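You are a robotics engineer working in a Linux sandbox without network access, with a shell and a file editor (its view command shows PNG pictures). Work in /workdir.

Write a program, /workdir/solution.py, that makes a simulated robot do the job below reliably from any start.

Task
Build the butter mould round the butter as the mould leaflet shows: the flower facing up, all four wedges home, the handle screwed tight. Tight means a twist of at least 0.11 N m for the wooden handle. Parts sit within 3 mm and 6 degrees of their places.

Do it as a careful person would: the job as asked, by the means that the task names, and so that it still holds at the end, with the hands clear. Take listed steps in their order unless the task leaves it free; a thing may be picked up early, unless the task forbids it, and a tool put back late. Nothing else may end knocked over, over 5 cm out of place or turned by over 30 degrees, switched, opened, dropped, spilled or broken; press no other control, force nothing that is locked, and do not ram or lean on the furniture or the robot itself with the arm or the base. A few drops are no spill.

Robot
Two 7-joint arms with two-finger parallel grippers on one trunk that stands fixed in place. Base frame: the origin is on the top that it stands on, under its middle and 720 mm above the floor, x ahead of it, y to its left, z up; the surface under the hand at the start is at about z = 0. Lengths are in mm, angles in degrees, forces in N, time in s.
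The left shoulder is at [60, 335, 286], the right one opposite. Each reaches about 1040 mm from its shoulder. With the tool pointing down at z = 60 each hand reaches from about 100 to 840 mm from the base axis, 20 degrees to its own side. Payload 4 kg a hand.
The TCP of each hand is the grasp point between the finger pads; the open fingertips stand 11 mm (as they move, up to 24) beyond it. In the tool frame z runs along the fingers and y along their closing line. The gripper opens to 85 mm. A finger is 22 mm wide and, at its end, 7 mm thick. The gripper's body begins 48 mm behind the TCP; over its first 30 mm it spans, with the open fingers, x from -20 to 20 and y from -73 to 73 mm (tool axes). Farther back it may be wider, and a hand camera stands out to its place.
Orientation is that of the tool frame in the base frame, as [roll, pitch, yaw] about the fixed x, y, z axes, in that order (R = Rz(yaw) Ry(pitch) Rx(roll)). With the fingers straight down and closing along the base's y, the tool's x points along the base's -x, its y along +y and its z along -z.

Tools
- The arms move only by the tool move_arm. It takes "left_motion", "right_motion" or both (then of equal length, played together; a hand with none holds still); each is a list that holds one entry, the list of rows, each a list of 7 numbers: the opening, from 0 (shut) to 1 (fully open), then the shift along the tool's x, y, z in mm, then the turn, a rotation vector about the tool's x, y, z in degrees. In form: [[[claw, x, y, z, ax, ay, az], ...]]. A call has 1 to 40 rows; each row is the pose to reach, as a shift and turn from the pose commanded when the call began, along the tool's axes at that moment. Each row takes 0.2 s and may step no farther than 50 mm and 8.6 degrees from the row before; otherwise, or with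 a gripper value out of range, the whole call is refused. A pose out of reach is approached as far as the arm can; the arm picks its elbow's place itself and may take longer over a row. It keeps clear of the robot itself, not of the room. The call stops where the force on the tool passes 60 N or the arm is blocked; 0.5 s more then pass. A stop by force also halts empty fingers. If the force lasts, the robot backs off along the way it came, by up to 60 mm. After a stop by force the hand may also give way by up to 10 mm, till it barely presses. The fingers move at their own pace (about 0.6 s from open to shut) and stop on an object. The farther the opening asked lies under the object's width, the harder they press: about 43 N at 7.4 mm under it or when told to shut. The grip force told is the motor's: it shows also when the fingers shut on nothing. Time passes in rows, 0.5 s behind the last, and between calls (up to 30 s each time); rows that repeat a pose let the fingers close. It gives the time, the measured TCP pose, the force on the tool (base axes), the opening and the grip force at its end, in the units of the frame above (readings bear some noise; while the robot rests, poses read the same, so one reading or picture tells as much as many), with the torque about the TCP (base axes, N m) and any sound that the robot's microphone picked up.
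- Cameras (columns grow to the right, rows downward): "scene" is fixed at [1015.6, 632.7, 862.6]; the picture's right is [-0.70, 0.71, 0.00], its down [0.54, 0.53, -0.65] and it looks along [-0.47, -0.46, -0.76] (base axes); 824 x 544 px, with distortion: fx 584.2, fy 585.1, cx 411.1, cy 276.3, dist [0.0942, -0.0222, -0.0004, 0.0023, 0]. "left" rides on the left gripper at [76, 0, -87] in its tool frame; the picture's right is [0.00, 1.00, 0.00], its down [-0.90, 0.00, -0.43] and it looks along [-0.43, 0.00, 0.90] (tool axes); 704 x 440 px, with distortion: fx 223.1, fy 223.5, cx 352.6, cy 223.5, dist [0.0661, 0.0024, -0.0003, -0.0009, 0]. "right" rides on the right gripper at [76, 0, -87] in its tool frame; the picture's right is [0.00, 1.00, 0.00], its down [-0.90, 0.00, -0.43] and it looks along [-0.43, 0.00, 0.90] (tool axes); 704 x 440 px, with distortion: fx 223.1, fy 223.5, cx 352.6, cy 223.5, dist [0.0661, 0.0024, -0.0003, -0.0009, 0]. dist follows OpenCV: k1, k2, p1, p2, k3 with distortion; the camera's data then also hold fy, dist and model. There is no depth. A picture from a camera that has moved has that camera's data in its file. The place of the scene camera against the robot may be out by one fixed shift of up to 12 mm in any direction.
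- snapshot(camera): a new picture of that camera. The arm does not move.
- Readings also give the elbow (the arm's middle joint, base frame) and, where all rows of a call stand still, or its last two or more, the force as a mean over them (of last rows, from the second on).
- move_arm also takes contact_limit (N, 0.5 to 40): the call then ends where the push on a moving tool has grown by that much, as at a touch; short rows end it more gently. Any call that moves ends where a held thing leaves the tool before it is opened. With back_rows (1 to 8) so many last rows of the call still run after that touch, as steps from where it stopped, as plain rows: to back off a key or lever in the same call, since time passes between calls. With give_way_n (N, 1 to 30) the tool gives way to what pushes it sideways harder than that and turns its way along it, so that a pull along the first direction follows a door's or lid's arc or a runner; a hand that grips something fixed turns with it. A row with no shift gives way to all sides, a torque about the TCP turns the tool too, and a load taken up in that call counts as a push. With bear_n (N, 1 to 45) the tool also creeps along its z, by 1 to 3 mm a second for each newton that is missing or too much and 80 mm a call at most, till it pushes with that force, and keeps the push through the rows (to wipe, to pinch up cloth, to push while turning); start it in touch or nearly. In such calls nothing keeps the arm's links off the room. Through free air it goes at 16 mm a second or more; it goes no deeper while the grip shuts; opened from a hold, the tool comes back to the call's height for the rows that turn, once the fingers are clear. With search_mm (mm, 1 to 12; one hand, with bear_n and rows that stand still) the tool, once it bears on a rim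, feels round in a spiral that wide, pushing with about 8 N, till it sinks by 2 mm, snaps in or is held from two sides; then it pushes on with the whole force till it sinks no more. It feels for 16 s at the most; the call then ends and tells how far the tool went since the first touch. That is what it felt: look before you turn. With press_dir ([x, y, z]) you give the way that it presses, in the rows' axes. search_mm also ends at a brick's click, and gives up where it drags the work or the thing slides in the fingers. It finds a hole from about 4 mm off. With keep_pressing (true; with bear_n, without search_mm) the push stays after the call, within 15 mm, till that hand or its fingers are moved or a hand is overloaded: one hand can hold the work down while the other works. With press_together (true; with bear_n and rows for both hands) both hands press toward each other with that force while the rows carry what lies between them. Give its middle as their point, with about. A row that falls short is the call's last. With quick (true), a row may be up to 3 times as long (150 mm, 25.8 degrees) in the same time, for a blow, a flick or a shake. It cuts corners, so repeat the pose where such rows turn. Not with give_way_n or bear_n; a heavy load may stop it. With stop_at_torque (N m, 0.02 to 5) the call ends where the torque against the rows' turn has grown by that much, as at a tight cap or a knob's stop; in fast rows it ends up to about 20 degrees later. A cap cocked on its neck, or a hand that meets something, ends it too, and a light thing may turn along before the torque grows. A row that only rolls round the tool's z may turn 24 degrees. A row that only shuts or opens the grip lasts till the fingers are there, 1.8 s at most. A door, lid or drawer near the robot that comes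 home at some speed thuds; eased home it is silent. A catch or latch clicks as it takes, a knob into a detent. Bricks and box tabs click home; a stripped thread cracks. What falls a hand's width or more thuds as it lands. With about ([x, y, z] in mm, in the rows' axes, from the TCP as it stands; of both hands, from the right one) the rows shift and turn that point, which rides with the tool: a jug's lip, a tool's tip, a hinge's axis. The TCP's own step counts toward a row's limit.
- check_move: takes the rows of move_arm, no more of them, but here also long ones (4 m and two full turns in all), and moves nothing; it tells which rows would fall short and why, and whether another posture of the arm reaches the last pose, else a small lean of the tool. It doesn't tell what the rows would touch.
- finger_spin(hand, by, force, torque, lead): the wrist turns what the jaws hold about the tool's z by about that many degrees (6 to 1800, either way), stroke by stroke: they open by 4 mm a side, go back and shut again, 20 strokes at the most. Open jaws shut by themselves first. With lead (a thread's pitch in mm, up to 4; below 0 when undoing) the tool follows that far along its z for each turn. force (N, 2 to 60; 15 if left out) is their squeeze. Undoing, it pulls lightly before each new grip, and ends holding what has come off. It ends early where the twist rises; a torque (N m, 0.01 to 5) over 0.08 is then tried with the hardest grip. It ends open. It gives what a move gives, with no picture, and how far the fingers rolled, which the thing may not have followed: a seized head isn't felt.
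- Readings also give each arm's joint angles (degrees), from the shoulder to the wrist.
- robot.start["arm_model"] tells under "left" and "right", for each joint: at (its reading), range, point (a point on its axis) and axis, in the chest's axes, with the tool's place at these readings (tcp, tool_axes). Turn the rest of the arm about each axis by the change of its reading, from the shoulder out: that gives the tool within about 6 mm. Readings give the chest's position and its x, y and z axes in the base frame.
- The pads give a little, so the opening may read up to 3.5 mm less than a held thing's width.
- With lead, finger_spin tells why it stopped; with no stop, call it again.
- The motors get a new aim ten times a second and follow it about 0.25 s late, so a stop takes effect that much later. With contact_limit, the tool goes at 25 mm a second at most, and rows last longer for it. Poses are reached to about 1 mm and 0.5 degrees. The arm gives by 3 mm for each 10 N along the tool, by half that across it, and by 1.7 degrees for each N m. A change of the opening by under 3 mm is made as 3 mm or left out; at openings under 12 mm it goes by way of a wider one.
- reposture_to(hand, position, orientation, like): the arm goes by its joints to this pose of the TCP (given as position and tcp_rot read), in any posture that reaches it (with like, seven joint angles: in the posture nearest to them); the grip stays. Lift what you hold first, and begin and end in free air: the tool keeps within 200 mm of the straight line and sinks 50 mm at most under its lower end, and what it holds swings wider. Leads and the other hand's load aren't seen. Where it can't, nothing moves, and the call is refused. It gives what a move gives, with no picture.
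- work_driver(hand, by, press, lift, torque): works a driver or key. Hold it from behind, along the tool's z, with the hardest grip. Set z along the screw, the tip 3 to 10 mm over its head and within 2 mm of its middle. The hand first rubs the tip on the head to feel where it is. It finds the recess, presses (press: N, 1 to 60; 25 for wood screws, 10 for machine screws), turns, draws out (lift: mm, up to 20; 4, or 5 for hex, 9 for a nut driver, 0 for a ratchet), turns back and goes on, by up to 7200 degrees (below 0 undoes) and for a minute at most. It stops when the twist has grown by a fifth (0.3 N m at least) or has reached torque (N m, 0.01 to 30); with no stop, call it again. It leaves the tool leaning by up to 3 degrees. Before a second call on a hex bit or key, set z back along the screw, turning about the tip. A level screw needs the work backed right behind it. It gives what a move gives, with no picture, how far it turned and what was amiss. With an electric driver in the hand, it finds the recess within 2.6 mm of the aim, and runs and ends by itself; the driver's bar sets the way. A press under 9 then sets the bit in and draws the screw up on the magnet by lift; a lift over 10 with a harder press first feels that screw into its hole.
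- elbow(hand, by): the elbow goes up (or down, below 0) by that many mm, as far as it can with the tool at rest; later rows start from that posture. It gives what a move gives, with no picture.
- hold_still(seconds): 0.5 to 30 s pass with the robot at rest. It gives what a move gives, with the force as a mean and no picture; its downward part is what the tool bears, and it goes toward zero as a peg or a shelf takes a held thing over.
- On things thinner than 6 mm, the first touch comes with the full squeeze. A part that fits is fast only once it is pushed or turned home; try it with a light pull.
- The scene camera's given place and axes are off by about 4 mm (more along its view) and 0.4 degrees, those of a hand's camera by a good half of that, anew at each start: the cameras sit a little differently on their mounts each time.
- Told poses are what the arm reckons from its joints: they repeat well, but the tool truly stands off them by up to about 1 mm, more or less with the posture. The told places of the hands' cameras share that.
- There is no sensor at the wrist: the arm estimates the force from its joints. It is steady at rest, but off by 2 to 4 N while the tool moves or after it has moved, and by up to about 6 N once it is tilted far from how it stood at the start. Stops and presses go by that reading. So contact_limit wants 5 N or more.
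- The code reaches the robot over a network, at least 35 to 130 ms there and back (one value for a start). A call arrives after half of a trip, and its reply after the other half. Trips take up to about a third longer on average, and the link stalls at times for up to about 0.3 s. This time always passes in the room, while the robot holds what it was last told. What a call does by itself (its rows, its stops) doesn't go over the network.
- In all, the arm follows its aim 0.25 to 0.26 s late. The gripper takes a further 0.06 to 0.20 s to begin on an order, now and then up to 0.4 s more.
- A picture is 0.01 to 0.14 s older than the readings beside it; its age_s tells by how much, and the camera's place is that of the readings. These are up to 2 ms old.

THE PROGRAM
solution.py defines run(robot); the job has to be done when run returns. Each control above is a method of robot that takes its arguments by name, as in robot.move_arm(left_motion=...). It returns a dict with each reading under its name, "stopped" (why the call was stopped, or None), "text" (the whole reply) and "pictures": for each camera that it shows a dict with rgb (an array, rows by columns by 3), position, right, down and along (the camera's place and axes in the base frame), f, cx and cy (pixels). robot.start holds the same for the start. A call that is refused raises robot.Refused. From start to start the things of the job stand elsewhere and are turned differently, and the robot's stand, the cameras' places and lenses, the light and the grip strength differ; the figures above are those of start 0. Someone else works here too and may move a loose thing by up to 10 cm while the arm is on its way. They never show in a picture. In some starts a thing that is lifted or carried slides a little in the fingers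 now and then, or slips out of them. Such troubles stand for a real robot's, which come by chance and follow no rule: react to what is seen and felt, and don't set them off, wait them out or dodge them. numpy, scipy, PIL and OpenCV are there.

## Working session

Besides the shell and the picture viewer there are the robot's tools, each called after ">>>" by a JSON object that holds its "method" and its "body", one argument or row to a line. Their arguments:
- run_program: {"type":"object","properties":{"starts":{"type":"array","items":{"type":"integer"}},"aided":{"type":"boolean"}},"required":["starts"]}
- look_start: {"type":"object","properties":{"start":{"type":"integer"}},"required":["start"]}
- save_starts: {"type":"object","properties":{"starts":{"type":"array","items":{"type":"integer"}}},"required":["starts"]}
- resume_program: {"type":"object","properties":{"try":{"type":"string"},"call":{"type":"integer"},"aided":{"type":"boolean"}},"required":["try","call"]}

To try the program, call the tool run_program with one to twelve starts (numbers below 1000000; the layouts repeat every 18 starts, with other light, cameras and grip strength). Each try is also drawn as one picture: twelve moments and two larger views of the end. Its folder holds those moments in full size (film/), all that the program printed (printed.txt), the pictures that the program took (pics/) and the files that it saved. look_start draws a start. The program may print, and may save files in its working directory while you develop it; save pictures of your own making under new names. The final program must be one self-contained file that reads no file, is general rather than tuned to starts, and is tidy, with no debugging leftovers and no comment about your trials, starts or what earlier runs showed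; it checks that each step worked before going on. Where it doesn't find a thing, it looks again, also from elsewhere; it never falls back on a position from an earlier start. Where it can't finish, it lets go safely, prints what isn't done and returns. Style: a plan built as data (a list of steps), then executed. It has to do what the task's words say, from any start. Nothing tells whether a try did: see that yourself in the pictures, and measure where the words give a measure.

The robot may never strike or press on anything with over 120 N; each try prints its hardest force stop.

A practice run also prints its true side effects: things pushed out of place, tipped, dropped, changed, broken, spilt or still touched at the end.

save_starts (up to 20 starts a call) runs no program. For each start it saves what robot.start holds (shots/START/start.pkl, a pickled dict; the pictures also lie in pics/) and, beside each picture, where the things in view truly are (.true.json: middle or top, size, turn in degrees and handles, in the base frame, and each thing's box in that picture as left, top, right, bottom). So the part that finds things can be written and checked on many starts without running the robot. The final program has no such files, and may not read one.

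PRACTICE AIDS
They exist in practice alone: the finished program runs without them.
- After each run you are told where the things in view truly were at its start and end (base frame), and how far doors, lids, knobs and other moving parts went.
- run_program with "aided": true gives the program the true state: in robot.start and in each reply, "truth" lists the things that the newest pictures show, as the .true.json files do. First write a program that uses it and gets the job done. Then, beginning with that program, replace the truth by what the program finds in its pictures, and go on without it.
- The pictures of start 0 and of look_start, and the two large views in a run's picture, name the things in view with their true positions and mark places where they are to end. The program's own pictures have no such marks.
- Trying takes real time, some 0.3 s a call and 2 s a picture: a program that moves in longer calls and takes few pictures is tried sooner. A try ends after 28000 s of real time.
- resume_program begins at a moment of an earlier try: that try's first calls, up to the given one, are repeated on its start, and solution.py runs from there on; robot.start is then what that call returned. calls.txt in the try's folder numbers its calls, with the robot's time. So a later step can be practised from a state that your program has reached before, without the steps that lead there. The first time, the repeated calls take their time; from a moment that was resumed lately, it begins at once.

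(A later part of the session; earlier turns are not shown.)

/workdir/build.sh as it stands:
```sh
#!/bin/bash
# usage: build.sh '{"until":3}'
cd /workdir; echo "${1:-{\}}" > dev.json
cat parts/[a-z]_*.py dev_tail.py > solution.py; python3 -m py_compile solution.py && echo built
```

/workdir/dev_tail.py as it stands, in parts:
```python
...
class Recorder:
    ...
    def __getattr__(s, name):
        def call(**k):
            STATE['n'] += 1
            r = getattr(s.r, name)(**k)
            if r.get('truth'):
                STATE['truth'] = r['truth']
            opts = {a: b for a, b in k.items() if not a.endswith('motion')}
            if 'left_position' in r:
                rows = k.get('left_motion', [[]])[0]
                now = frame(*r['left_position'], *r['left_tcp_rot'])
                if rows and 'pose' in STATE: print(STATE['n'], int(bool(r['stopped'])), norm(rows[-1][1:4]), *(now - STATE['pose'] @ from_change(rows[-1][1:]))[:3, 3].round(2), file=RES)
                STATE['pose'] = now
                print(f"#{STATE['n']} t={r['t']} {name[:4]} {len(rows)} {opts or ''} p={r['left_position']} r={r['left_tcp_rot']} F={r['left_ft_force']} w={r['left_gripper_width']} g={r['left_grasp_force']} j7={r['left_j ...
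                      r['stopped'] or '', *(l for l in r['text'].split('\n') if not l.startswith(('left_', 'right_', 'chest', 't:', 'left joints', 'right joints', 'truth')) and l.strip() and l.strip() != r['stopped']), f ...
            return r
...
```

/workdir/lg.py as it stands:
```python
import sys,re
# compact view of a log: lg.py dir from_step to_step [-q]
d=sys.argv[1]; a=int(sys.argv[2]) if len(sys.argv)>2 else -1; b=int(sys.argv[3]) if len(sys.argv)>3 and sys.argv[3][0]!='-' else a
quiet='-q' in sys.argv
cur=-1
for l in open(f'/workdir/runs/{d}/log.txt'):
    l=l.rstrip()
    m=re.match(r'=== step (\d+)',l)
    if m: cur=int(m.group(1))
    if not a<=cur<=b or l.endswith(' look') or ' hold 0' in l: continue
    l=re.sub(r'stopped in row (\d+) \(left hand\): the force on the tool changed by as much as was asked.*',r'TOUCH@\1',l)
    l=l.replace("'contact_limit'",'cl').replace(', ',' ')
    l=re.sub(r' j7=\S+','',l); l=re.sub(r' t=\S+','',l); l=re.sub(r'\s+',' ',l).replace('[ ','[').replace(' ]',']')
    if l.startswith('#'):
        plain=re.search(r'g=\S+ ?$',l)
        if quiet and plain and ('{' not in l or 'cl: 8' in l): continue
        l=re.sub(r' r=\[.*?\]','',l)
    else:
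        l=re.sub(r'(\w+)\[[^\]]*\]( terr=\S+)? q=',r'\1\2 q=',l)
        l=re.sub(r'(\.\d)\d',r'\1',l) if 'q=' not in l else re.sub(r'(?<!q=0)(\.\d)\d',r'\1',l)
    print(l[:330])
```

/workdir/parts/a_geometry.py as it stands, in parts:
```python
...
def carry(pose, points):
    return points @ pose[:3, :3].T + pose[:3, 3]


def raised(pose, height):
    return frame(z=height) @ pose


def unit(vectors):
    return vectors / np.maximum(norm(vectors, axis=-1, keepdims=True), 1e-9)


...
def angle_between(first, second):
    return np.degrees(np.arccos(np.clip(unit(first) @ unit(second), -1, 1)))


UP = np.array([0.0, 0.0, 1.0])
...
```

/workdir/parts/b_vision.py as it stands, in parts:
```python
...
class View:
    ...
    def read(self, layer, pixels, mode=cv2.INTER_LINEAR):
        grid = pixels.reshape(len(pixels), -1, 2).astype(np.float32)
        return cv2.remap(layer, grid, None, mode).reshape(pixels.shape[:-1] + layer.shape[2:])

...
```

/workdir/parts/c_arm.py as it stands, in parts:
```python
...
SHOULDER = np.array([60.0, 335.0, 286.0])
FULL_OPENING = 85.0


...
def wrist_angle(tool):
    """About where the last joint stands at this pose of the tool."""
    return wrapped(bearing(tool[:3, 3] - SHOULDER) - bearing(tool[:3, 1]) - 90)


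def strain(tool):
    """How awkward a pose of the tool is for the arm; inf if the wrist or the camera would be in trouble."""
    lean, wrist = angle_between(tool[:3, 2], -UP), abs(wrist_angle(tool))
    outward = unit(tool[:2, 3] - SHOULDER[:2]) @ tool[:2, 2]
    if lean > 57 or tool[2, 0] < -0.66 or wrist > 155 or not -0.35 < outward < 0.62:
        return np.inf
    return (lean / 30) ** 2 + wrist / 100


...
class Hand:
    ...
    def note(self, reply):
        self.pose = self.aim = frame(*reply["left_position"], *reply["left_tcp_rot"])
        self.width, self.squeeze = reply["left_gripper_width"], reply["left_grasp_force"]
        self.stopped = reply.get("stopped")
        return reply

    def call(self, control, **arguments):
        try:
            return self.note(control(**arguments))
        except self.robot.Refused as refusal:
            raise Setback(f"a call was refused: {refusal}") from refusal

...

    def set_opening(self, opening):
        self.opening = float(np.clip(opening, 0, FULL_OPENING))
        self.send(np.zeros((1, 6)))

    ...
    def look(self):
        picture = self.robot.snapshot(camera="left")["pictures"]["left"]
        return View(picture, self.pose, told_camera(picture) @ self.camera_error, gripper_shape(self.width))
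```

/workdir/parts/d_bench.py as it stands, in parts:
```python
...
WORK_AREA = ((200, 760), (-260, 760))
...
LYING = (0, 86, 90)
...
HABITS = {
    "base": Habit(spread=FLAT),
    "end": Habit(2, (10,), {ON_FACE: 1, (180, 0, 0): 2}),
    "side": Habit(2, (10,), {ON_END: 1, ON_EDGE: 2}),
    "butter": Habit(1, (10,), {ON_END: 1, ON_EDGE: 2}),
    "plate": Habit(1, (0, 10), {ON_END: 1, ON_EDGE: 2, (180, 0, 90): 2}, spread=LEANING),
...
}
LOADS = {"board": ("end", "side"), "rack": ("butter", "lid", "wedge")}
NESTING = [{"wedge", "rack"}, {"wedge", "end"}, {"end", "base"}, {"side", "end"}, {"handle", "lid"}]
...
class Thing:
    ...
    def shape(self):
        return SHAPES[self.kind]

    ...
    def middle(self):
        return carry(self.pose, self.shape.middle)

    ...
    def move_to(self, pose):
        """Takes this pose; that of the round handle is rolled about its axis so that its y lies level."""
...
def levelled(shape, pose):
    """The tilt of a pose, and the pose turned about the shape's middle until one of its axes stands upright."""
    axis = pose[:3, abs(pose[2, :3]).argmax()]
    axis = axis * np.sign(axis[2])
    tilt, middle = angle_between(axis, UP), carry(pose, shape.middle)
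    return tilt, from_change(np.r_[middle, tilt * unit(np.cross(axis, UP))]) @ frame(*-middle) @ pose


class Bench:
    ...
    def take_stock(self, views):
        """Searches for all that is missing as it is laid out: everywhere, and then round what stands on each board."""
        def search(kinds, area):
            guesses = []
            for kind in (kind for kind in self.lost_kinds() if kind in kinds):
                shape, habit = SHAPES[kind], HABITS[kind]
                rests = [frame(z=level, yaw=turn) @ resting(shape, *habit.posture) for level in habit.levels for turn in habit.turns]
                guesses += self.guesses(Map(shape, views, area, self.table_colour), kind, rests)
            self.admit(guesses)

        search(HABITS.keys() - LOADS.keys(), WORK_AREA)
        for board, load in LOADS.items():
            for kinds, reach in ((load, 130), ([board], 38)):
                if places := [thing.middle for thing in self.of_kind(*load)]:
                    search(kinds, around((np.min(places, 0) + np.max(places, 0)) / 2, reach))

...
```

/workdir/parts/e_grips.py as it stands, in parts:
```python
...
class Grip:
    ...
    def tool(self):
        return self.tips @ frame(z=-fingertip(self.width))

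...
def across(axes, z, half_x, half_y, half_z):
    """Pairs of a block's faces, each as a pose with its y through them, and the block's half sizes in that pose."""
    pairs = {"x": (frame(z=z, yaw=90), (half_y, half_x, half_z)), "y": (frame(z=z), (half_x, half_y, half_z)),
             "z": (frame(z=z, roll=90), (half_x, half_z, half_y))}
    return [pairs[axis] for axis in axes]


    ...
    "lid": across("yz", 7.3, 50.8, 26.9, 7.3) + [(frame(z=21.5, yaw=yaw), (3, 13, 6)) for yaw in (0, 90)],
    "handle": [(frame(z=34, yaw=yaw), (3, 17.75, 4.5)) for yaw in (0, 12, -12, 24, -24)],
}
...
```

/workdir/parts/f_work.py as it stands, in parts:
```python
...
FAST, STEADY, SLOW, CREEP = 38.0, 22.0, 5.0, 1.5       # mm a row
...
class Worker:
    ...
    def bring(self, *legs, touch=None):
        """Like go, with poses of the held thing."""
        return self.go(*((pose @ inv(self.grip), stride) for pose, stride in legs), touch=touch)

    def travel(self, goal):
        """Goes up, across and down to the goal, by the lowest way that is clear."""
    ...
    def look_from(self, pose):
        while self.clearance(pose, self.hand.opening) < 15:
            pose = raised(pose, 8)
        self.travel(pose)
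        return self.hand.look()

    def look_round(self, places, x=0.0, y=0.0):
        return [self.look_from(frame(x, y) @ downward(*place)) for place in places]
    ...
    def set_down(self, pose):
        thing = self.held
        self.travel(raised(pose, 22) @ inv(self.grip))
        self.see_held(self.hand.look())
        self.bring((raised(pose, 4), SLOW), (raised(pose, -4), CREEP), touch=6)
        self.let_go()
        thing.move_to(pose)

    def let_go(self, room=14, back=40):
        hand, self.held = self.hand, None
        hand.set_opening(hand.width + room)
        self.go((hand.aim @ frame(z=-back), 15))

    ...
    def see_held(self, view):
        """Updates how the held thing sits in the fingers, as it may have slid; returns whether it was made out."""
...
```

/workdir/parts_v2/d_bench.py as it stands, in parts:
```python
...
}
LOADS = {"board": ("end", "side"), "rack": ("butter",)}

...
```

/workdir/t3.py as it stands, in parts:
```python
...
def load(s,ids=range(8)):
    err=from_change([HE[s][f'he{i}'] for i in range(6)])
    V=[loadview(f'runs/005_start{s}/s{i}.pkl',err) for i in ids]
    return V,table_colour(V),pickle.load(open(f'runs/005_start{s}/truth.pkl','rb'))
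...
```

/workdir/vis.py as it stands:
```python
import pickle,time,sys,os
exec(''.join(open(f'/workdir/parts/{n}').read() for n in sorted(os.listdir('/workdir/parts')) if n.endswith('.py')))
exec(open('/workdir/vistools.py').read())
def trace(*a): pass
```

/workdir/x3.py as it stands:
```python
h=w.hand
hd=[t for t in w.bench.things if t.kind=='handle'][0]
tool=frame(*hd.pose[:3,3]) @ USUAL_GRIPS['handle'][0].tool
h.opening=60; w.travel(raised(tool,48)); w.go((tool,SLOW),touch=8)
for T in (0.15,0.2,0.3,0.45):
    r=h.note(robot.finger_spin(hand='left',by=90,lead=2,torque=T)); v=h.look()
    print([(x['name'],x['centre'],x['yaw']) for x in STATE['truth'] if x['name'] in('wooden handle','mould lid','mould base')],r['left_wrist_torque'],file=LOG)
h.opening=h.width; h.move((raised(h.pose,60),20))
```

>>> {"method": "run_program", "body": {
  "starts": [0],
  "aided": true
}}

```text
start 0: the program ran to its end; ended at 791 s after 357 calls; force stops 0; side effects: none; picture: runs/014_start0/film.png
truly, at the start (base frame, mm): mould end middle [483.0, -60.0, 46.0], turned 164.0 degrees; mould side middle [598.0, -92.0, 43.0], turned 74.0 degrees; mould end middle [425.0, -43.0, 46.0], turned 164.0 degrees; mould side middle [541.0, -76.0, 43.0], turned 74.0 degrees; locking wedge middle [609.0, 394.0, 47.0], turned 92.0 degrees; locking wedge middle [607.0, 440.0, 47.0], turned 92.0 degrees; locking wedge middle [605.0, 486.0, 47.0], turned 92.0 degrees; locking wedge middle [604.0, 532.0, 47.0], turned 92.0 degrees; flower plate middle [365.0, 507.0, 16.0], turned -97.0 degrees; cold butter block middle [509.0, 459.0, 29.0], turned -178.0 degrees; mould lid middle [506.0, 544.0, 32.0], turned -178.0 degrees; wooden handle middle [619.0, 345.0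, 27.0], turned 100.0 degrees; butter board middle [501.0, 459.0, 21.0], turned 92.0 degrees; mould wall board middle [517.0, -69.0, 5.0], turned 74.0 degrees; mould base middle [500.0, 200.0, 15.0], turned 90.0 degrees; mould leaflet middle [246.0, 214.0, 133.0], turned 90.0 degrees
truly, at the end (base frame, mm): mould end middle [501.0, 140.0, 60.0], turned -90.0 degrees; mould side middle [464.0, 200.0, 63.0], turned 91.0 degrees; mould end middle [500.0, 260.0, 60.0], turned -89.0 degrees; mould side middle [536.0, 200.0, 63.0], turned 90.0 degrees; locking wedge middle [550.0, 262.0, 80.0], turned 91.0 degrees; locking wedge middle [550.0, 140.0, 80.0], turned 90.0 degrees; locking wedge middle [450.0, 259.0, 80.0], turned 91.0 degrees; locking wedge middle [452.0, 140.0, 80.0], turned 90.0 degrees; mould lid middle [501.0, 200.0, 105.0], turned 90.0 degrees; wooden handle middle [416.0, 321.0, 17.0], turned 62.0 degrees; mould base middle [500.0, 200.0, 15.0], turned 90.0 degrees; butter board middle [496.0, 469.0, 21.0], turned 93.0 degrees; mould leaflet middle [245.0, 217.0, 133.0], turned 89.0 degrees; mould wall board middle [517.0, -69.0, 5.0], turned 74.0 degrees
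Setback: the fingers did not get to the plate.
Setback: the handle is not where it was.
Setback: the handle cannot be gripped where it lies.
cpu 281 calls 357
```

```bash
cd /workdir; python3 lg.py 014_start0 2 2 -q | cut -c1-260; echo ...; python3 lg.py 014_start0 11 11 | cut -c1-260
```

```text
=== step 2 flower plate (resume at call 61) cpu 58
 grip: plate[366.2 507.7 8.9 -13.6 -2.3 82.5] terr=1.1 2.0 [355.1 468.6 31.9 165.6 -17.8 86.4] 61.6 [380. 670. 0. 0. 0. 46.3] [352.8 641.6 25.3 180. -16. 46.3]
 inspect: plate terr=1.1 q=0.82 l=84 n=441 [366.6 507.1 8.1 -14.2 -2.4 82.5] fit#13
#66 move 6 p=[346.8 459.4 105.6] F=[1.1 0.0 -0.8] w=62.0 g=0.1 left hand out of reach approached as far as the arm can: row 3 (row 3: joint 4 at its end (1 is at the shoulder); short by 16.0 mm and 0.0 degrees)
#67 move 18 {cl: 8} p=[350.5 461.0 94.6] F=[0.0 -0.8 -1.2] w=62.0 g=0.1 left hand out of reach approached as far as the arm can: row 4 (row 4: joint 4 at its end (1 is at the shoulder); short by 6.0 mm and 0.0 degrees)
 SETBACK the fingers did not get to the plate (resume at call 68) cpu 67
 found: plate terr=0.4 q=0.87 l=87 n=887 [366.7 506.8 8.5 -13.5 -2.3 82.5]
 hunted#79 14s lost: []
 review: plate terr=0.4 q=0.87 l=87 n=887 [366.7 506.8 8.5 -13.6 -2.3 82.5]
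=== step 2 flower plate (resume at call 80) cpu 82
 grip: plate[366.7 506.8 8.5 -13.6 -2.3 82.5] terr=0.4 2.0 [355.1 461.4 29.6 166.3 -2.3 82.5] 61.6 [380. 670. 0. 0. 0. 46.3] [348.5 637.0 23.6 180. 0. 46.3]
 inspect: plate terr=0.4 q=0.80 l=78 n=465 [366.7 506.4 8.3 -14.2 -2.3 82.4] fit#14
 held: plate terr=0.7 q=0.72 l=72 n=212 [379.3 669.7 21.4 -0.0 -0.0 46.5] 0.7 [-0.1 -0.0 -0.3 0.4 0.2 -0.2] fit#15
#92 move 13 {cl: 6} p=[349.1 636.9 24.4] F=[0.0 0.3 -0.1] w=54.0 g=42.9 TOUCH@12
 grip: plate[380. 670. 0. 0. 0. 46.3] terr=1.0 2.0 [380. 670. 23.1 180. 0. 46.3] 76 [500.0 200.7 29.9 -0.0 -0. -90.1] [500.0 200.7 53.0 179.9 -0. -90.1]
 inspect: plate terr=1.0 q=0.78 l=78 n=438 [380.7 670.5 0.6 -0.0 -0.0 46.6] fit#16
 held: plate terr=1.1 q=0.78 l=78 n=217 [499.2 200.7 111.0 0.2 -0.0 -90.2] 0.7 [-0.5 0.3 0.0 0.2 -0.3 0.0] fit#17
 base: base terr=0.7 q=0.77 l=77 n=140 [499.6 200.4 0.0 -0. 0.0 -0.0] fit#18
 base:host: end terr=0.9 q=0.21 l=21 n=2 [499.6 260.9 24.5 0.0 0.2 -0.1] [-0. 0.0 0. 0. 0.0 -0.0] fit#19
 base:host: end terr=0.1 q=0.76 l=76 n=94 [499.5 140.3 24.5 0.0 0.1 -0.3] [-0.3 0.2 0.0 -0.0 -0.0 0.0] fit#20
 held: plate terr=0.8 q=0.78 l=78 n=216 [499.0 200.6 98.9 0.2 0.0 -90.2] 0.7 [-0.2 -0.1 -0.0 0.2 -0.2 -0.] fit#21
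 base: base terr=0.6 q=0.79 l=79 n=140 [499.8 200.5 0.0 -0. 0.0 -0.0] fit#22
 base:host: end terr=1.0 q=0.15 l=15 n=2 [499.8 260.9 24.5 0.0 0.2 -0.0] [0. -0.0 -0.0 0. -0. 0.0] fit#23
 base:host: end terr=0.5 q=0.76 l=76 n=95 [499.7 140.5 24.6 0.0 0.1 -0.2] [-0.0 0.0 0.0 -0.0 -0.0 0.0] fit#24
#107 move 27 {cl: 6} p=[499.2 200.0 54.1] F=[-0.5 -0.1 1.9] w=54.0 g=42.5
 down: [-0.0 -0.7 0.8 0.3 0.0 -0.3]
 confirm: plate terr=1.2 q=0.83 l=83 n=210 [499.5 200.4 29.1 0.0 0.2 -89.9] [0.3 -0.2 -0.8 0.0 0.2 0.1] fit#25
...
=== step 11 handle (resume at call 276) cpu 108
 grip: handle[593.1 351.0 25.3 -0. 85.4 -11.7] terr=1.0 2.0 [627.6 343.8 41.3 180. 1.4 -11.7] 55.5 [592.6 364.2 25.5 -0. 86. 95.9] [589.0 399.4 41.2 180. 2. 95.9]
#277 move 18 p=[557.2 322.8 145.7] F=[-1.5 -1.0 -0.1] w=55.5 g=0.0
#279 move 5 p=[628.9 344.1 88.8] F=[-1.2 -0.6 1.0] w=55.5 g=0.1
 inspect: handle terr=1.0 q=0.72 l=76 n=151 [592.8 350.7 25.4 -33.0 84.9 -44.7] fit#106
#281 move 2 p=[628.9 343.0 89.0] F=[-0.5 -0.6 0.6] w=55.5 g=0.1
#282 move 12 {cl: 8} p=[627.6 343.8 41.4] F=[-1.5 -0.9 -0.2] w=55.5 g=0.1
#283 move 1 p=[627.7 343.8 41.6] F=[-1.5 -1.2 0.6] w=35.2 g=42.7
#284 move 4 p=[627.0 343.8 55.2] F=[-0.7 -0.5 -0.7] w=35.2 g=42.5
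#285 move 18 p=[593.9 397.2 73.2] F=[1.9 -3.9 13.9] w=35.2 g=43.0
 held: handle terr=0.5 q=0.79 l=79 n=75 [597.7 361.6 57.0 -13.2 86.0 82.9] 0.7 [-0.0 -0.2 0.2 -0.0 0.1 -0.3] fit#107
#287 move 15 {cl: 6} p=[591.9 398.1 73.4] F=[-1.3 0.0 0.8] w=35.2 g=42.7 TOUCH@3
#288 move 1 p=[590.8 398.2 73.2] F=[-1.6 -0.7 0.5] w=49.5 g=0.3
#289 move 5 p=[591.1 400.7 113.7] F=[-0.6 0.2 -0.8] w=49.5 g=0.1
 grip: handle[592.6 364.2 25.5 -0. 86. 95.9] terr=112.8 2.0 [588.1 407.7 36.9 180. -46. -84.0] 55.5 [590. 390. 10. 0. 0. 95.9] [590.8 381.7 54.4 180. 40. -84.0]
#290 move 24 p=[553.0 437.0 98.7] F=[-0.7 -0.7 -1.0] w=55.5 g=0.1
#291 move 4 p=[548.9 441.6 97.0] F=[-0.9 -0.5 -0.1] w=55.5 g=0.0
#293 move 9 p=[583.6 444.2 71.7] F=[-3.9 -1.4 0.8] w=55.5 g=0.1
 inspect: handle terr=187.5 q=0.10 l=16 n=145 [588.3 367.4 22.4 5.6 88.6 105.6] fit#108
#295 move 1 p=[583.6 444.2 71.8] F=[-4.0 -1.2 0.8] w=55.5 g=0.1
 SETBACK the handle is not where it was (resume at call 295) cpu 112
#296 move 2 p=[583.6 444.2 71.7] F=[-4.1 -1.1 0.8] w=55.5 g=0.0
#297 move 1 p=[583.6 444.2 71.7] F=[-3.8 -1.2 0.9] w=55.5 g=0.1
#298 move 5 p=[581.4 472.7 100.5] F=[-4.6 -0.3 0.0] w=55.5 g=0.1
#299 move 29 p=[592.7 435.3 163.9] F=[-0.4 -0.2 -0.9] w=85.2 g=0.1
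#300 move 4 p=[593.9 431.9 170.0] F=[-1.9 0.4 -0.1] w=85.2 g=0.2
#302 move 14 p=[544.3 432.4 169.5] F=[-1.0 -0.4 -0.8] w=85.2 g=0.1
#304 move 6 p=[604.0 331.3 170.3] F=[-0.5 -0.3 -0.7] w=85.2 g=0.0
#306 move 15 p=[543.8 322.2 170.3] F=[-0.1 0.5 -0.8] w=85.2 g=0.1
 hunted#307 36s lost: ['handle']
 review: wedge terr=2.3 q=0.73 l=0 n=47 [449.5 260.9 43.9 0.3 -0.2 -0.3]
 review: wedge terr=1.3 q=0.73 l=37 n=104 [549.9 260.3 44.6 0.0 0.0 -0.3]
 review: rack terr=25.3 q=0.26 l=29 n=452 [519.2 469.4 0. 0. -0. -178.5]
#308 move 1 p=[543.9 322.2 170.4] F=[-0.4 0.5 -0.8] w=85.2 g=0.1
=== step 11 handle (resume at call 308) cpu 149
#309 move 24 p=[527.2 599.1 223.9] F=[-0.4 0.3 -1.0] w=85.2 g=0.0
#310 move 4 p=[526.0 629.8 229.8] F=[-1.4 0.0 -1.9] w=85.2 g=0.0
#312 move 8 p=[544.3 429.9 229.8] F=[-0.2 0.7 -0.8] w=85.2 g=0.0
#314 move 8 p=[555.3 219.9 229.7] F=[-1.0 1.2 -1.8] w=85.2 g=0.0
#316 move 8 p=[554.5 20.2 218.9] F=[-0.8 0.4 -0.6] w=85.2 g=0.1
#318 move 15 p=[554.9 -9.9 199.8] F=[-0.7 0.0 -0.9] w=85.2 g=0.1
#320 move 9 p=[604.6 250.3 220.0] F=[-0.1 -0.2 1.1] w=85.2 g=0.0
#322 move 10 p=[624.8 530.3 220.3] F=[-0.7 0.3 -0.3] w=85.2 g=0.1
#324 move 8 p=[444.5 609.6 230.0] F=[-0.6 1.0 -0.3] w=85.2 g=0.1
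 hunted#325 29s lost: ['handle']
#326 move 15 p=[440.2 535.0 230.6] F=[-1.2 0.0 -1.1] w=85.2 g=0.1
#328 move 8 p=[460.2 334.5 229.8] F=[-1.8 0.2 -0.2] w=85.2 g=0.1
#330 move 8 p=[470.4 124.8 229.6] F=[-1.9 0.5 -0.7] w=85.2 g=0.0
#332 move 8 p=[470.1 -74.7 219.3] F=[-1.5 0.6 -1.7] w=85.2 g=0.1
#334 move 15 p=[470.3 -104.4 200.7] F=[-1.4 0.5 0.1] w=85.2 g=0.0
#336 move 9 p=[519.8 154.7 219.8] F=[-0.5 -0.3 -1.2] w=85.2 g=0.0
#338 move 10 p=[539.8 435.9 219.6] F=[-2.0 -0.9 -0.4] w=85.2 g=0.0
#340 move 8 p=[359.8 514.3 230.1] F=[-0.3 -0.2 -1.3] w=85.2 g=0.1
 found: handle terr=7.3 q=0.48 l=40 n=154 [440.6 328.2 18.4 -9.0 81.0 176.3]
 hunted#341 0s lost: []
 grip: handle[440.6 328.2 18.4 0. 81.1 -174.4] terr=7.3 0.3 [400.0 332.1 42.4 156.2 -3.9 11.1] 55.5 [516.9 415.7 25.5 0. 86. -83.1] [514.1 373.2 46.0 155.7 -8.7 102.5]
#342 move 9 p=[366.6 282.2 104.6] F=[-1.6 1.2 -0.5] w=55.2 g=0.0
#344 move 6 p=[393.7 348.0 96.2] F=[-1.9 -0.6 -1.0] w=55.2 g=0.0
 inspect: handle terr=7.3 q=0.74 l=76 n=129 [441.1 328.0 15.3 -18.9 85.4 176.1] fit#109
#346 move 1 p=[393.6 347.8 96.2] F=[-2.1 -0.7 -1.2] w=55.2 g=0.1
 SETBACK the handle cannot be gripped where it lies (resume at call 346) cpu 281
#347 move 11 p=[440.8 327.8 108.1] F=[-0.8 0.5 0.4] w=60.5 g=0.0
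#348 move 12 {cl: 8} p=[440.7 328.2 60.2] F=[-1.1 0.2 -0.2] w=60.5 g=0.1
#349 fing 0 {'hand': 'left' 'by': 90 'lead': 2 'torque': 0.15} p=[440.9 328.2 60.2] F=[-1.2 -0.5 -1.1] w=0.0 g=30.5 the jaws are shut and hold nothing fingers rolled: 0.0 strokes: 0 stopped: the jaws are shut and hold nothing
[('mould lid' [501.0 200.0 105.0] 90.0) ('wooden handle' [416.0 321.0 17.0] 62.0) ('mould base' [500.0 200.0 15.0] 90.0)] [0.1 -0.2 -0.0]
#351 fing 0 {'hand': 'left' 'by': 90 'lead': 2 'torque': 0.2} p=[440.9 328.2 60.2] F=[-1.2 -0.5 -1.1] w=0.0 g=30.6 the jaws are shut and hold nothing fingers rolled: 0.0 strokes: 0 stopped: the jaws are shut and hold nothing
[('mould lid' [501.0 200.0 105.0] 90.0) ('wooden handle' [416.0 321.0 17.0] 62.0) ('mould base' [500.0 200.0 15.0] 90.0)] [0.1 -0.2 -0.0]
#353 fing 0 {'hand': 'left' 'by': 90 'lead': 2 'torque': 0.3} p=[440.9 328.2 60.2] F=[-1.2 -0.4 -1.3] w=0.0 g=29.8 the jaws are shut and hold nothing fingers rolled: 0.0 strokes: 0 stopped: the jaws are shut and hold nothing
[('mould lid' [501.0 200.0 105.0] 90.0) ('wooden handle' [416.0 321.0 17.0] 62.0) ('mould base' [500.0 200.0 15.0] 90.0)] [0.0 -0.2 -0.0]
#355 fing 0 {'hand': 'left' 'by': 90 'lead': 2 'torque': 0.45} p=[440.9 328.2 60.2] F=[-1.3 -0.4 -1.2] w=0.0 g=30.6 the jaws are shut and hold nothing fingers rolled: 0.0 strokes: 0 stopped: the jaws are shut and hold nothing
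[('mould lid' [501.0 200.0 105.0] 90.0) ('wooden handle' [416.0 321.0 17.0] 62.0) ('mould base' [500.0 200.0 15.0] 90.0)] [0.0 -0.2 -0.0]
#357 move 6 p=[441.2 328.1 121.0] F=[-0.7 0.0 -1.4] w=0.0 g=30.0
```

View /workdir/runs/014_start0/film.png

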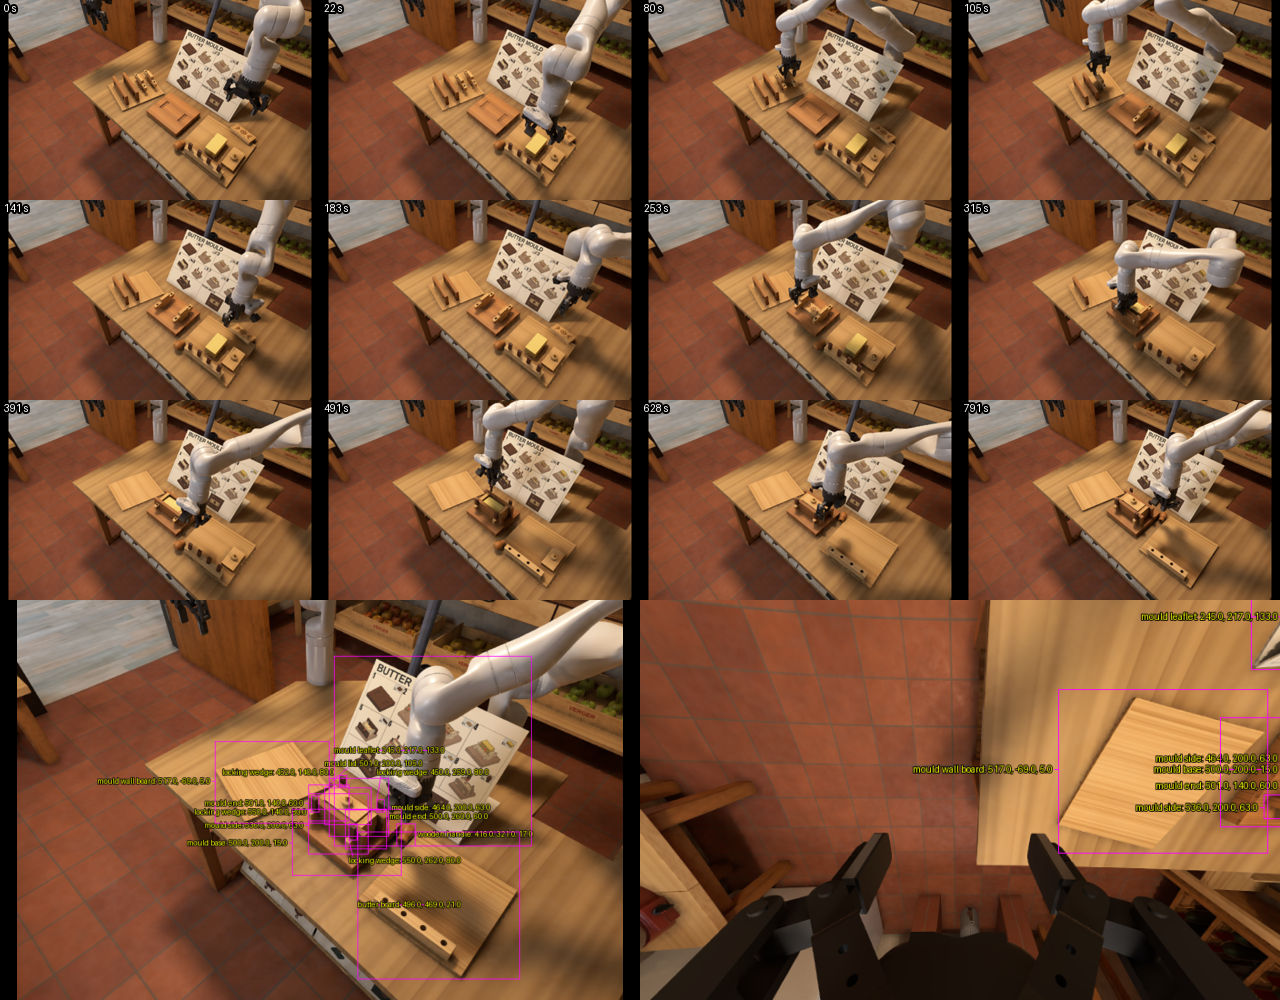

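```bash
cd /workdir; grep "found: rack\|found: board" runs/014_start0/log.txt | head; python3 - <<'EOF'
exec(open('vis.py').read())
for s in (0,1,2):
    st=pickle.load(open(f'shots/{s}/start.pkl','rb'))
    m=st['arm_model']['left']
    if s==0: print(m)
    print([k for k in st if 'chest' in k], st['chest position'], np.array(m['joints'][1]['point']) if 'joints' in m else '')
EOF
python3 lg.py 014_start0 0 10 -q | grep -v "base\|held\|grip:" | cut -c1-200 | grep -v "^===" | sed -n 22,90p
```

```text
  found: board[515.83 -69.07  -0.    -0.    -0.    73.99] terr=1.2 q=0.58 l=57 n=322 [515.83 -69.07  -0.    -0.    -0.    73.99] 
  found: rack[ 520.23  461.6     0.      0.     -0.   -177.94] terr=19.4 q=0.38 l=42 n=469 [ 520.23  461.6     0.      0.     -0.   -177.94] 
{'at': [0.96, 19.43, 29.41, 90.94, -9.8, 72.22, -149.97], 'range': [[-175.0, 175.0], [-126.0, 126.0], [-175.0, 175.0], [2.0, 145.0], [-175.0, 175.0], [-117.0, 117.0], [-175.0, 175.0]], 'point': [[60.0, 330.0, -128.3], [60.1, 335.4, 0.0], [130.2, 340.6, 198.4], [203.0, 333.8, 395.8], [377.6, 427.7, 331.1], [465.0, 478.1, 298.8], [465.0, 478.1, 131.4]], 'axis': [[0.0, 0.0, -1.0], [0.0167, 0.9999, 0.0], [0.3326, -0.0056, 0.9431], [-0.4485, 0.8787, 0.1633], [0.8241, 0.4773, -0.3052], [-0.5008, 0.8655, 0.0013], [-0.0005, 0.0012, -1.0]], 'slides': [False, False, False, False, False, False, False], 'tcp': [464.9, 478.3, -10.7], 'tool_axes': [[-1.0, -0.0005, 0.0005], [-0.0005, 1.0, 0.0012], [-0.0005, 0.0012, -1.0]]}
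['chest position', 'chest axes'] [0.0, -0.2, 285.8] 
['chest position', 'chest axes'] [0.2, 0.1, 285.7] 
['chest position', 'chest axes'] [-0.0, -0.1, 285.6] 
#56 move 15 {cl: 6} p=[499.6 140.0 87.9] F=[0.1 0.1 0.1] w=16.0 g=42.2 TOUCH@15
 down: [-0.0 -0.2 0.8 0.0 0.1 -0.2]
 confirm: end terr=0.5 q=0.80 l=80 n=139 [500.1 140.3 24.5 0.0 0.1 -0.4] [0.3 -0.2 0.5 0.0 0.1 -0.2] fit#12
 inspect: plate terr=1.1 q=0.82 l=84 n=441 [366.6 507.1 8.1 -14.2 -2.4 82.5] fit#13
#66 move 6 p=[346.8 459.4 105.6] F=[1.1 0.0 -0.8] w=62.0 g=0.1 left hand out of reach approached as far as the arm can: row 3 (row 3: joint 4 at its end (1 is at the shoulder); short by 16.0 mm and 0.
#67 move 18 {cl: 8} p=[350.5 461.0 94.6] F=[0.0 -0.8 -1.2] w=62.0 g=0.1 left hand out of reach approached as far as the arm can: row 4 (row 4: joint 4 at its end (1 is at the shoulder); short by 6.0 m
 SETBACK the fingers did not get to the plate (resume at call 68) cpu 67
 found: plate terr=0.4 q=0.87 l=87 n=887 [366.7 506.8 8.5 -13.5 -2.3 82.5]
 hunted#79 14s lost: []
 review: plate terr=0.4 q=0.87 l=87 n=887 [366.7 506.8 8.5 -13.6 -2.3 82.5]
 inspect: plate terr=0.4 q=0.80 l=78 n=465 [366.7 506.4 8.3 -14.2 -2.3 82.4] fit#14
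#92 move 13 {cl: 6} p=[349.1 636.9 24.4] F=[0.0 0.3 -0.1] w=54.0 g=42.9 TOUCH@12
 inspect: plate terr=1.0 q=0.78 l=78 n=438 [380.7 670.5 0.6 -0.0 -0.0 46.6] fit#16
#107 move 27 {cl: 6} p=[499.2 200.0 54.1] F=[-0.5 -0.1 1.9] w=54.0 g=42.5
 down: [-0.0 -0.7 0.8 0.3 0.0 -0.3]
 confirm: plate terr=1.2 q=0.83 l=83 n=210 [499.5 200.4 29.1 0.0 0.2 -89.9] [0.3 -0.2 -0.8 0.0 0.2 0.1] fit#25
 inspect: butter terr=1.2 q=0.70 l=55 n=170 [508.7 459.0 8.4 0.1 0.0 2.0] fit#26
#127 move 22 {cl: 6} p=[500.3 200.1 73.9] F=[0.3 -0.3 -1.9] w=50.5 g=2.2
 down: [0.0 0.2 -1.0 -0.0 0.0 -0.1]
 confirm: butter terr=1.4 q=0.69 l=69 n=80 [498.5 200.2 47.5 -1.9 -2.5 -90.4] [0.3 -1.3 1.5 -1.9 -2.5 -0.3] fit#35
 inspect: side terr=0.4 q=0.80 l=84 n=277 [540.5 -76.0 10.7 -0.0 -0. 73.9] fit#36
#138 move 13 {cl: 8} p=[540.9 -76.0 70.7] F=[0.1 0.4 0.2] w=42.5 g=0.2 the left upper arm leant on something up to 12 N
#139 move 1 p=[540.7 -76.5 71.2] F=[-0.7 0.0 0.3] w=16.0 g=43.1 the left upper arm leant on something up to 16 N
#140 move 4 p=[540.6 -75.2 82.7] F=[-0.6 0.1 -2.7] w=16.0 g=42.5 the left upper arm leant on something up to 16 N
#141 move 24 p=[588.6 199.6 107.8] F=[-0.2 -0.4 -1.3] w=16.0 g=43.2 the left upper arm leant on something up to 6 N
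#145 move 7 {cl: 5} p=[579.4 199.0 91.4] F=[-0.2 -0.6 -1.0] w=16.0 g=43.1 TOUCH@7
 touched: [0.2 44.0 -0.3 -0.0 0.2 0.0]
#146 move 18 {cl: 9} p=[555.9 199.7 91.6] F=[-0.4 -0.7 -1.9] w=16.0 g=43.0
 slid: [-0.2 20.5 0.2 -0.0 0.1 0.0]
#152 move 11 {cl: 6} p=[535.3 200.4 110.8] F=[0.7 -0.4 -1.3] w=16.0 g=42.8
 home: [-0.0 -0.2 -0.1 0.0 -0. 0.1]
 confirm: side terr=1.0 q=0.88 l=88 n=106 [535.3 200.3 29.7 -0.0 0.1 -90.0] [0.3 -0.2 -0.2 0. 0.1 0.0] fit#45
 inspect: side terr=0.7 q=0.77 l=77 n=277 [598.4 -91.8 10.4 -0.0 -0.0 74.0] fit#46
#165 move 12 {cl: 8} p=[598.7 -93.5 73.2] F=[-1.4 0.2 -0.1] w=42.0 g=0.0 the left upper arm leant on something up to 29 N
#166 move 1 p=[598.6 -94.2 73.0] F=[-1.8 0.4 -0.6] w=16.0 g=42.9 the left upper arm leant on something up to 29 N
#167 move 4 p=[599.3 -91.5 85.0] F=[-1.6 -0.2 -1.6] w=16.0 g=43.3 the left upper arm leant on something up to 28 N
#168 move 28 p=[410.8 198.5 109.5] F=[-1.0 -0.6 -1.4] w=16.0 g=42.9 the left upper arm leant on something up to 19 N
#172 move 7 {cl: 5} p=[419.7 198.5 93.2] F=[0.1 0.0 -0.3] w=16.0 g=42.4 TOUCH@5
 touched: [-0.0 -44.0 -0.3 -0.2 0.1 0.1]
#173 move 17 {cl: 9} p=[442.8 198.5 94.1] F=[-0.5 -0.5 -2.2] w=16.0 g=43.0
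 slid: [0.2 -20.5 0.8 0.0 -0.1 0.1]
#179 move 11 {cl: 6} p=[464.0 200.9 110.6] F=[-3.1 -0.1 -1.2] w=16.0 g=42.7
 home: [-0.3 0.6 0.1 0.2 0. 0.0]
 confirm: side terr=0.5 q=0.74 l=74 n=75 [463.9 200.0 29.4 0.0 -0.3 -90.1] [0.2 0.2 -0.6 0.0 -0.3 -0.0] fit#55
 inspect: wedge terr=0.5 q=0.68 l=66 n=99 [608.5 394.2 11.9 0.0 -0. 1.3] fit#56
#198 move 18 {cl: 6} p=[549.8 260.4 121.2] F=[-0.1 -0.8 0.9] w=16.0 g=42.8
 down: [0.0 0.2 -0.3 0.1 -0.0 0.0]
 confirm: wedge terr=1.0 q=0.51 l=51 n=42 [550.4 261.8 43.9 0.6 -0.6 -0.4] [0.5 0.8 -0.5 0.6 -0.6 -0.4] fit#65
 inspect: wedge terr=0.6 q=0.68 l=69 n=94 [607.1 440.1 11.9 0. 0.0 1.0] fit#66
#216 move 18 {cl: 6} p=[550.5 140.0 120.3] F=[-0.6 -0.6 2.1] w=16.0 g=42.3
 down: [0.6 -0.0 -0.4 -0.1 -0.0 0.1]
 confirm: wedge terr=1.3 q=0.62 l=62 n=45 [550.1 140.5 44.2 0.4 0. 0.2] [0.4 0.5 -0.2 0.4 -0.0 0.3] fit#75
 inspect: wedge terr=0.4 q=0.71 l=69 n=97 [604.8 486.2 12.3 -0. 0. 2.6] fit#76
#234 move 20 {cl: 6} p=[450.5 260.4 121.6] F=[-0.9 -0.8 0.8] w=16.0 g=42.7 TOUCH@20
 down: [0.6 0.2 0.7 0.1 -0.2 -0.0]
 confirm: wedge terr=0.7 q=0.61 l=61 n=36 [450.8 261.9 44.0 0.3 -0.2 0.1] [1.0 1.3 -0.3 0.3 -0.2 0.1] fit#85
 inspect: wedge terr=1.0 q=0.69 l=70 n=95 [603.3 532.0 11.9 0.0 0. 5.7] fit#86
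#252 move 18 {cl: 6} p=[449.6 139.6 120.9] F=[-3.0 0.0 2.8] w=16.0 g=43.0
 down: [-0.2 -0.0 -0.1 -0.0 0.0 0.1]
 confirm: wedge terr=1.5 q=0.68 l=68 n=36 [450.6 141.1 43.2 0.2 -0.0 0.3] [-0.4 1.4 -1.1 0.2 -0.0 0.4] fit#95
 inspect: lid terr=0.8 q=0.83 l=80 n=235 [505.8 544.2 9.9 -0.0 0.0 1.9] fit#96
#270 move 13 {cl: 6} p=[500.9 200.0 123.7] F=[-1.3 -0.8 2.4] w=26.0 g=43.1
 down: [0.2 0.5 -0.1 -0.0 -0.1 -0.2]
 confirm: lid terr=0.3 q=0.82 l=82 n=156 [500.5 199.8 83.3 -0.1 -0.0 -90.2] [0.3 0.2 -0.6 -0.1 -0.0 -0.1] fit#105
```

```bash
cd /workdir; grep -c "leant" runs/01[23]*/log.txt; python3 - <<'EOF'
p='parts/c_arm.py'; s=open(p).read()
s=s.replace('''FULL_OPENING = 85.0
''','''UPPER_ARM, FOREARM, HAND = 420.8, 314.4, 309.5
FULL_OPENING = 85.0
''')
s=s.replace('''def strain(tool):
    """How awkward a pose of the tool is for the arm; inf if the wrist or the camera would be in trouble."""
    lean, wrist = angle_between(tool[:3, 2], -UP), abs(wrist_angle(tool))
    outward = unit(tool[:2, 3] - SHOULDER[:2]) @ tool[:2, 2]
    if lean > 57 or tool[2, 0] < -0.66 or wrist > 155 or not -0.35 < outward < 0.62:
        return np.inf
    return (lean / 30) ** 2 + wrist / 100
''','''def highest_elbow(tool):
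    """The greatest height that the elbow can have at this pose of the tool."""
    way = carry(tool, -UP * HAND) - SHOULDER
    spread = np.arccos(np.clip((UPPER_ARM ** 2 + way @ way - FOREARM ** 2) / (2 * UPPER_ARM * norm(way)), -1, 1))
    return SHOULDER[2] + UPPER_ARM * np.sin(np.arcsin(unit(way)[2]) + spread)


def strain(tool):
    """How awkward a pose of the tool is for the arm; inf if a joint or the camera would be in trouble."""
    lean, wrist = angle_between(tool[:3, 2], -UP), abs(wrist_angle(tool))
    outward = unit(tool[:2, 3] - SHOULDER[:2]) @ tool[:2, 2]
    reach = norm(carry(tool, -np.outer([HAND, HAND + 70], UP)) - SHOULDER, axis=1)
    if lean > 57 or tool[2, 0] < -0.66 or wrist > 155 or not -0.35 < outward < 0.62 or reach.min() < 256 or reach.max() > 725:
        return np.inf
    return (lean / 30) ** 2 + wrist / 100
''')
s=s.replace('''        self.stopped = reply.get("stopped")
''','''        self.elbow, self.stopped = reply["left_elbow"], reply.get("stopped")
''')
s=s.replace('''    def set_opening(self, opening):''','''    def raise_elbow(self):
        """Keeps the upper arm well above the table; turns of the hand make the elbow sag."""
        sag = float(highest_elbow(self.pose) - self.elbow[2])
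        if sag > 15:
            self.call(self.robot.elbow, hand="left", by=sag - 2)

    def set_opening(self, opening):''')
open(p,'w').write(s)

p='parts/f_work.py'; s=open(p).read()
s=s.replace('''        self.travel(pose)
        return self.hand.look()
''','''        self.travel(pose)
        self.hand.raise_elbow()
        return self.hand.look()
''')
s=s.replace('''        thing = self.held
        self.travel(raised(pose, 22) @ inv(self.grip))
        self.see_held(self.hand.look())
        self.bring((raised(pose, 4), SLOW), (raised(pose, -4), CREEP), touch=6)
        self.let_go()
        thing.move_to(pose)
''','''        """Lowers the held thing till it rests; if something is in the way, it goes back where it came from."""
        thing = self.held
        for pose in (pose, self.taken_from):
            self.travel(raised(pose, 30) @ inv(self.grip))
            self.see_held(self.hand.look())
            self.bring((raised(pose, 4), SLOW), (raised(pose, -4), CREEP), touch=6)
            if thing.middle[2] < carry(pose, thing.shape.middle)[2] + 6:
                break
        self.let_go()
        thing.move_to(thing.pose if thing.posture == LYING else levelled(thing.shape, thing.pose)[1])
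''')
open(p,'w').write(s)

p='parts/d_bench.py'; s=open(p).read()
s=s.replace('''        search(HABITS.keys() - LOADS.keys(), WORK_AREA)
        for board, load in LOADS.items():
            for kinds, reach in ((load, 130), ([board], 60)):''','XX')
s=s.replace('''        search(HABITS.keys() - LOADS.keys(), WORK_AREA)
        for board, load in LOADS.items():
            for kinds, reach in ((load, 130), ([board], 38)):''','''        parts = HABITS.keys() - LOADS.keys()
        search(parts, WORK_AREA)
        for board, load in LOADS.items():
            for kinds, reach in ((parts, 130), ([board], 38)):''')
s=s.replace('''"rack": ("butter", "lid", "wedge")}''','''"rack": ("butter",)}''')
open(p,'w').write(s)

p='parts/e_grips.py'; s=open(p).read()
s=s.replace('''for yaw in (0, 12, -12, 24, -24)],''','''for yaw in (0, 12, -12, 24, -24, 36, -36)] + across("z", 26, 6, 6, 26),''')
open(p,'w').write(s)

p='dev_tail.py'; s=open(p).read()
s=s.replace('''j7={r['left_joint angles'][6]}",''','''j7={r['left_joint angles'][6]},{wrist_angle(now):.0f},sag={highest_elbow(now) - r['left_elbow'][2]:.0f},j={np.round(r['left_joint angles'][:6]).astype(int).tolist()}".replace(', ', ' '),''')
open(p,'w').write(s)
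EOF
sed -i 's/l=re.sub(r. j7=\\S+.,..,l)/l=l if "-j" in sys.argv else re.sub(r" j7=\\S+j=\\[.*?\\]","",l)/' lg.py; grep -n "j7" lg.py; grep -n "take_stock" -A22 parts/d_bench.py | tail -12
```

```text
runs/012_start0/log.txt:0
runs/013_start1/log.txt:0
runs/013_start2/log.txt:0
runs/013_start3/log.txt:0
runs/013_start4/log.txt:0
runs/013_start5/log.txt:0
runs/013_start6/log.txt:0
13:    l=l if "-j" in sys.argv else re.sub(r" j7=\S+j=\[.*?\]","",l); l=re.sub(r' t=\S+','',l); l=re.sub(r'\s+',' ',l).replace('[ ','[').replace(' ]',']')
220-        search(parts, WORK_AREA)
221-        for board, load in LOADS.items():
222-            for kinds, reach in ((parts, 130), ([board], 38)):
223-                if places := [thing.middle for thing in self.of_kind(*load)]:
224-                    search(kinds, around((np.min(places, 0) + np.max(places, 0)) / 2, reach))
225-
226-    def hunt(self, views, area, hints, tilts=TILTS):
227-        """Searches an area for the lost things in every posture: lying level at first, and then leaning on something."""
228-        grid = np.array(list(itertools.product(*(np.arange(low, high, 5.0) for low, high in area))))
229-        heights, cells = np.unique((self.ground(grid, *self.of_kind("leaflet")) / 5).round() * 5, return_counts=True)
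230-        levels, guesses = {0, 10, *heights[cells > 25]}, []
231-        charts = {kind: Map(SHAPES[kind], views, area, self.table_colour) for kind in self.lost_kinds()}
```

```bash
cd /workdir; python3 - <<'EOF'
p='parts/f_work.py'; s=open(p).read()
s=s.replace("thing.move_to(thing.pose if thing.posture == LYING else levelled(thing.shape, thing.pose)[1])","thing.move_to(pose)")
open(p,'w').write(s)
EOF
./build.sh '{"extra":"/workdir/x3.py","patience":3}'
```

```text
built
```

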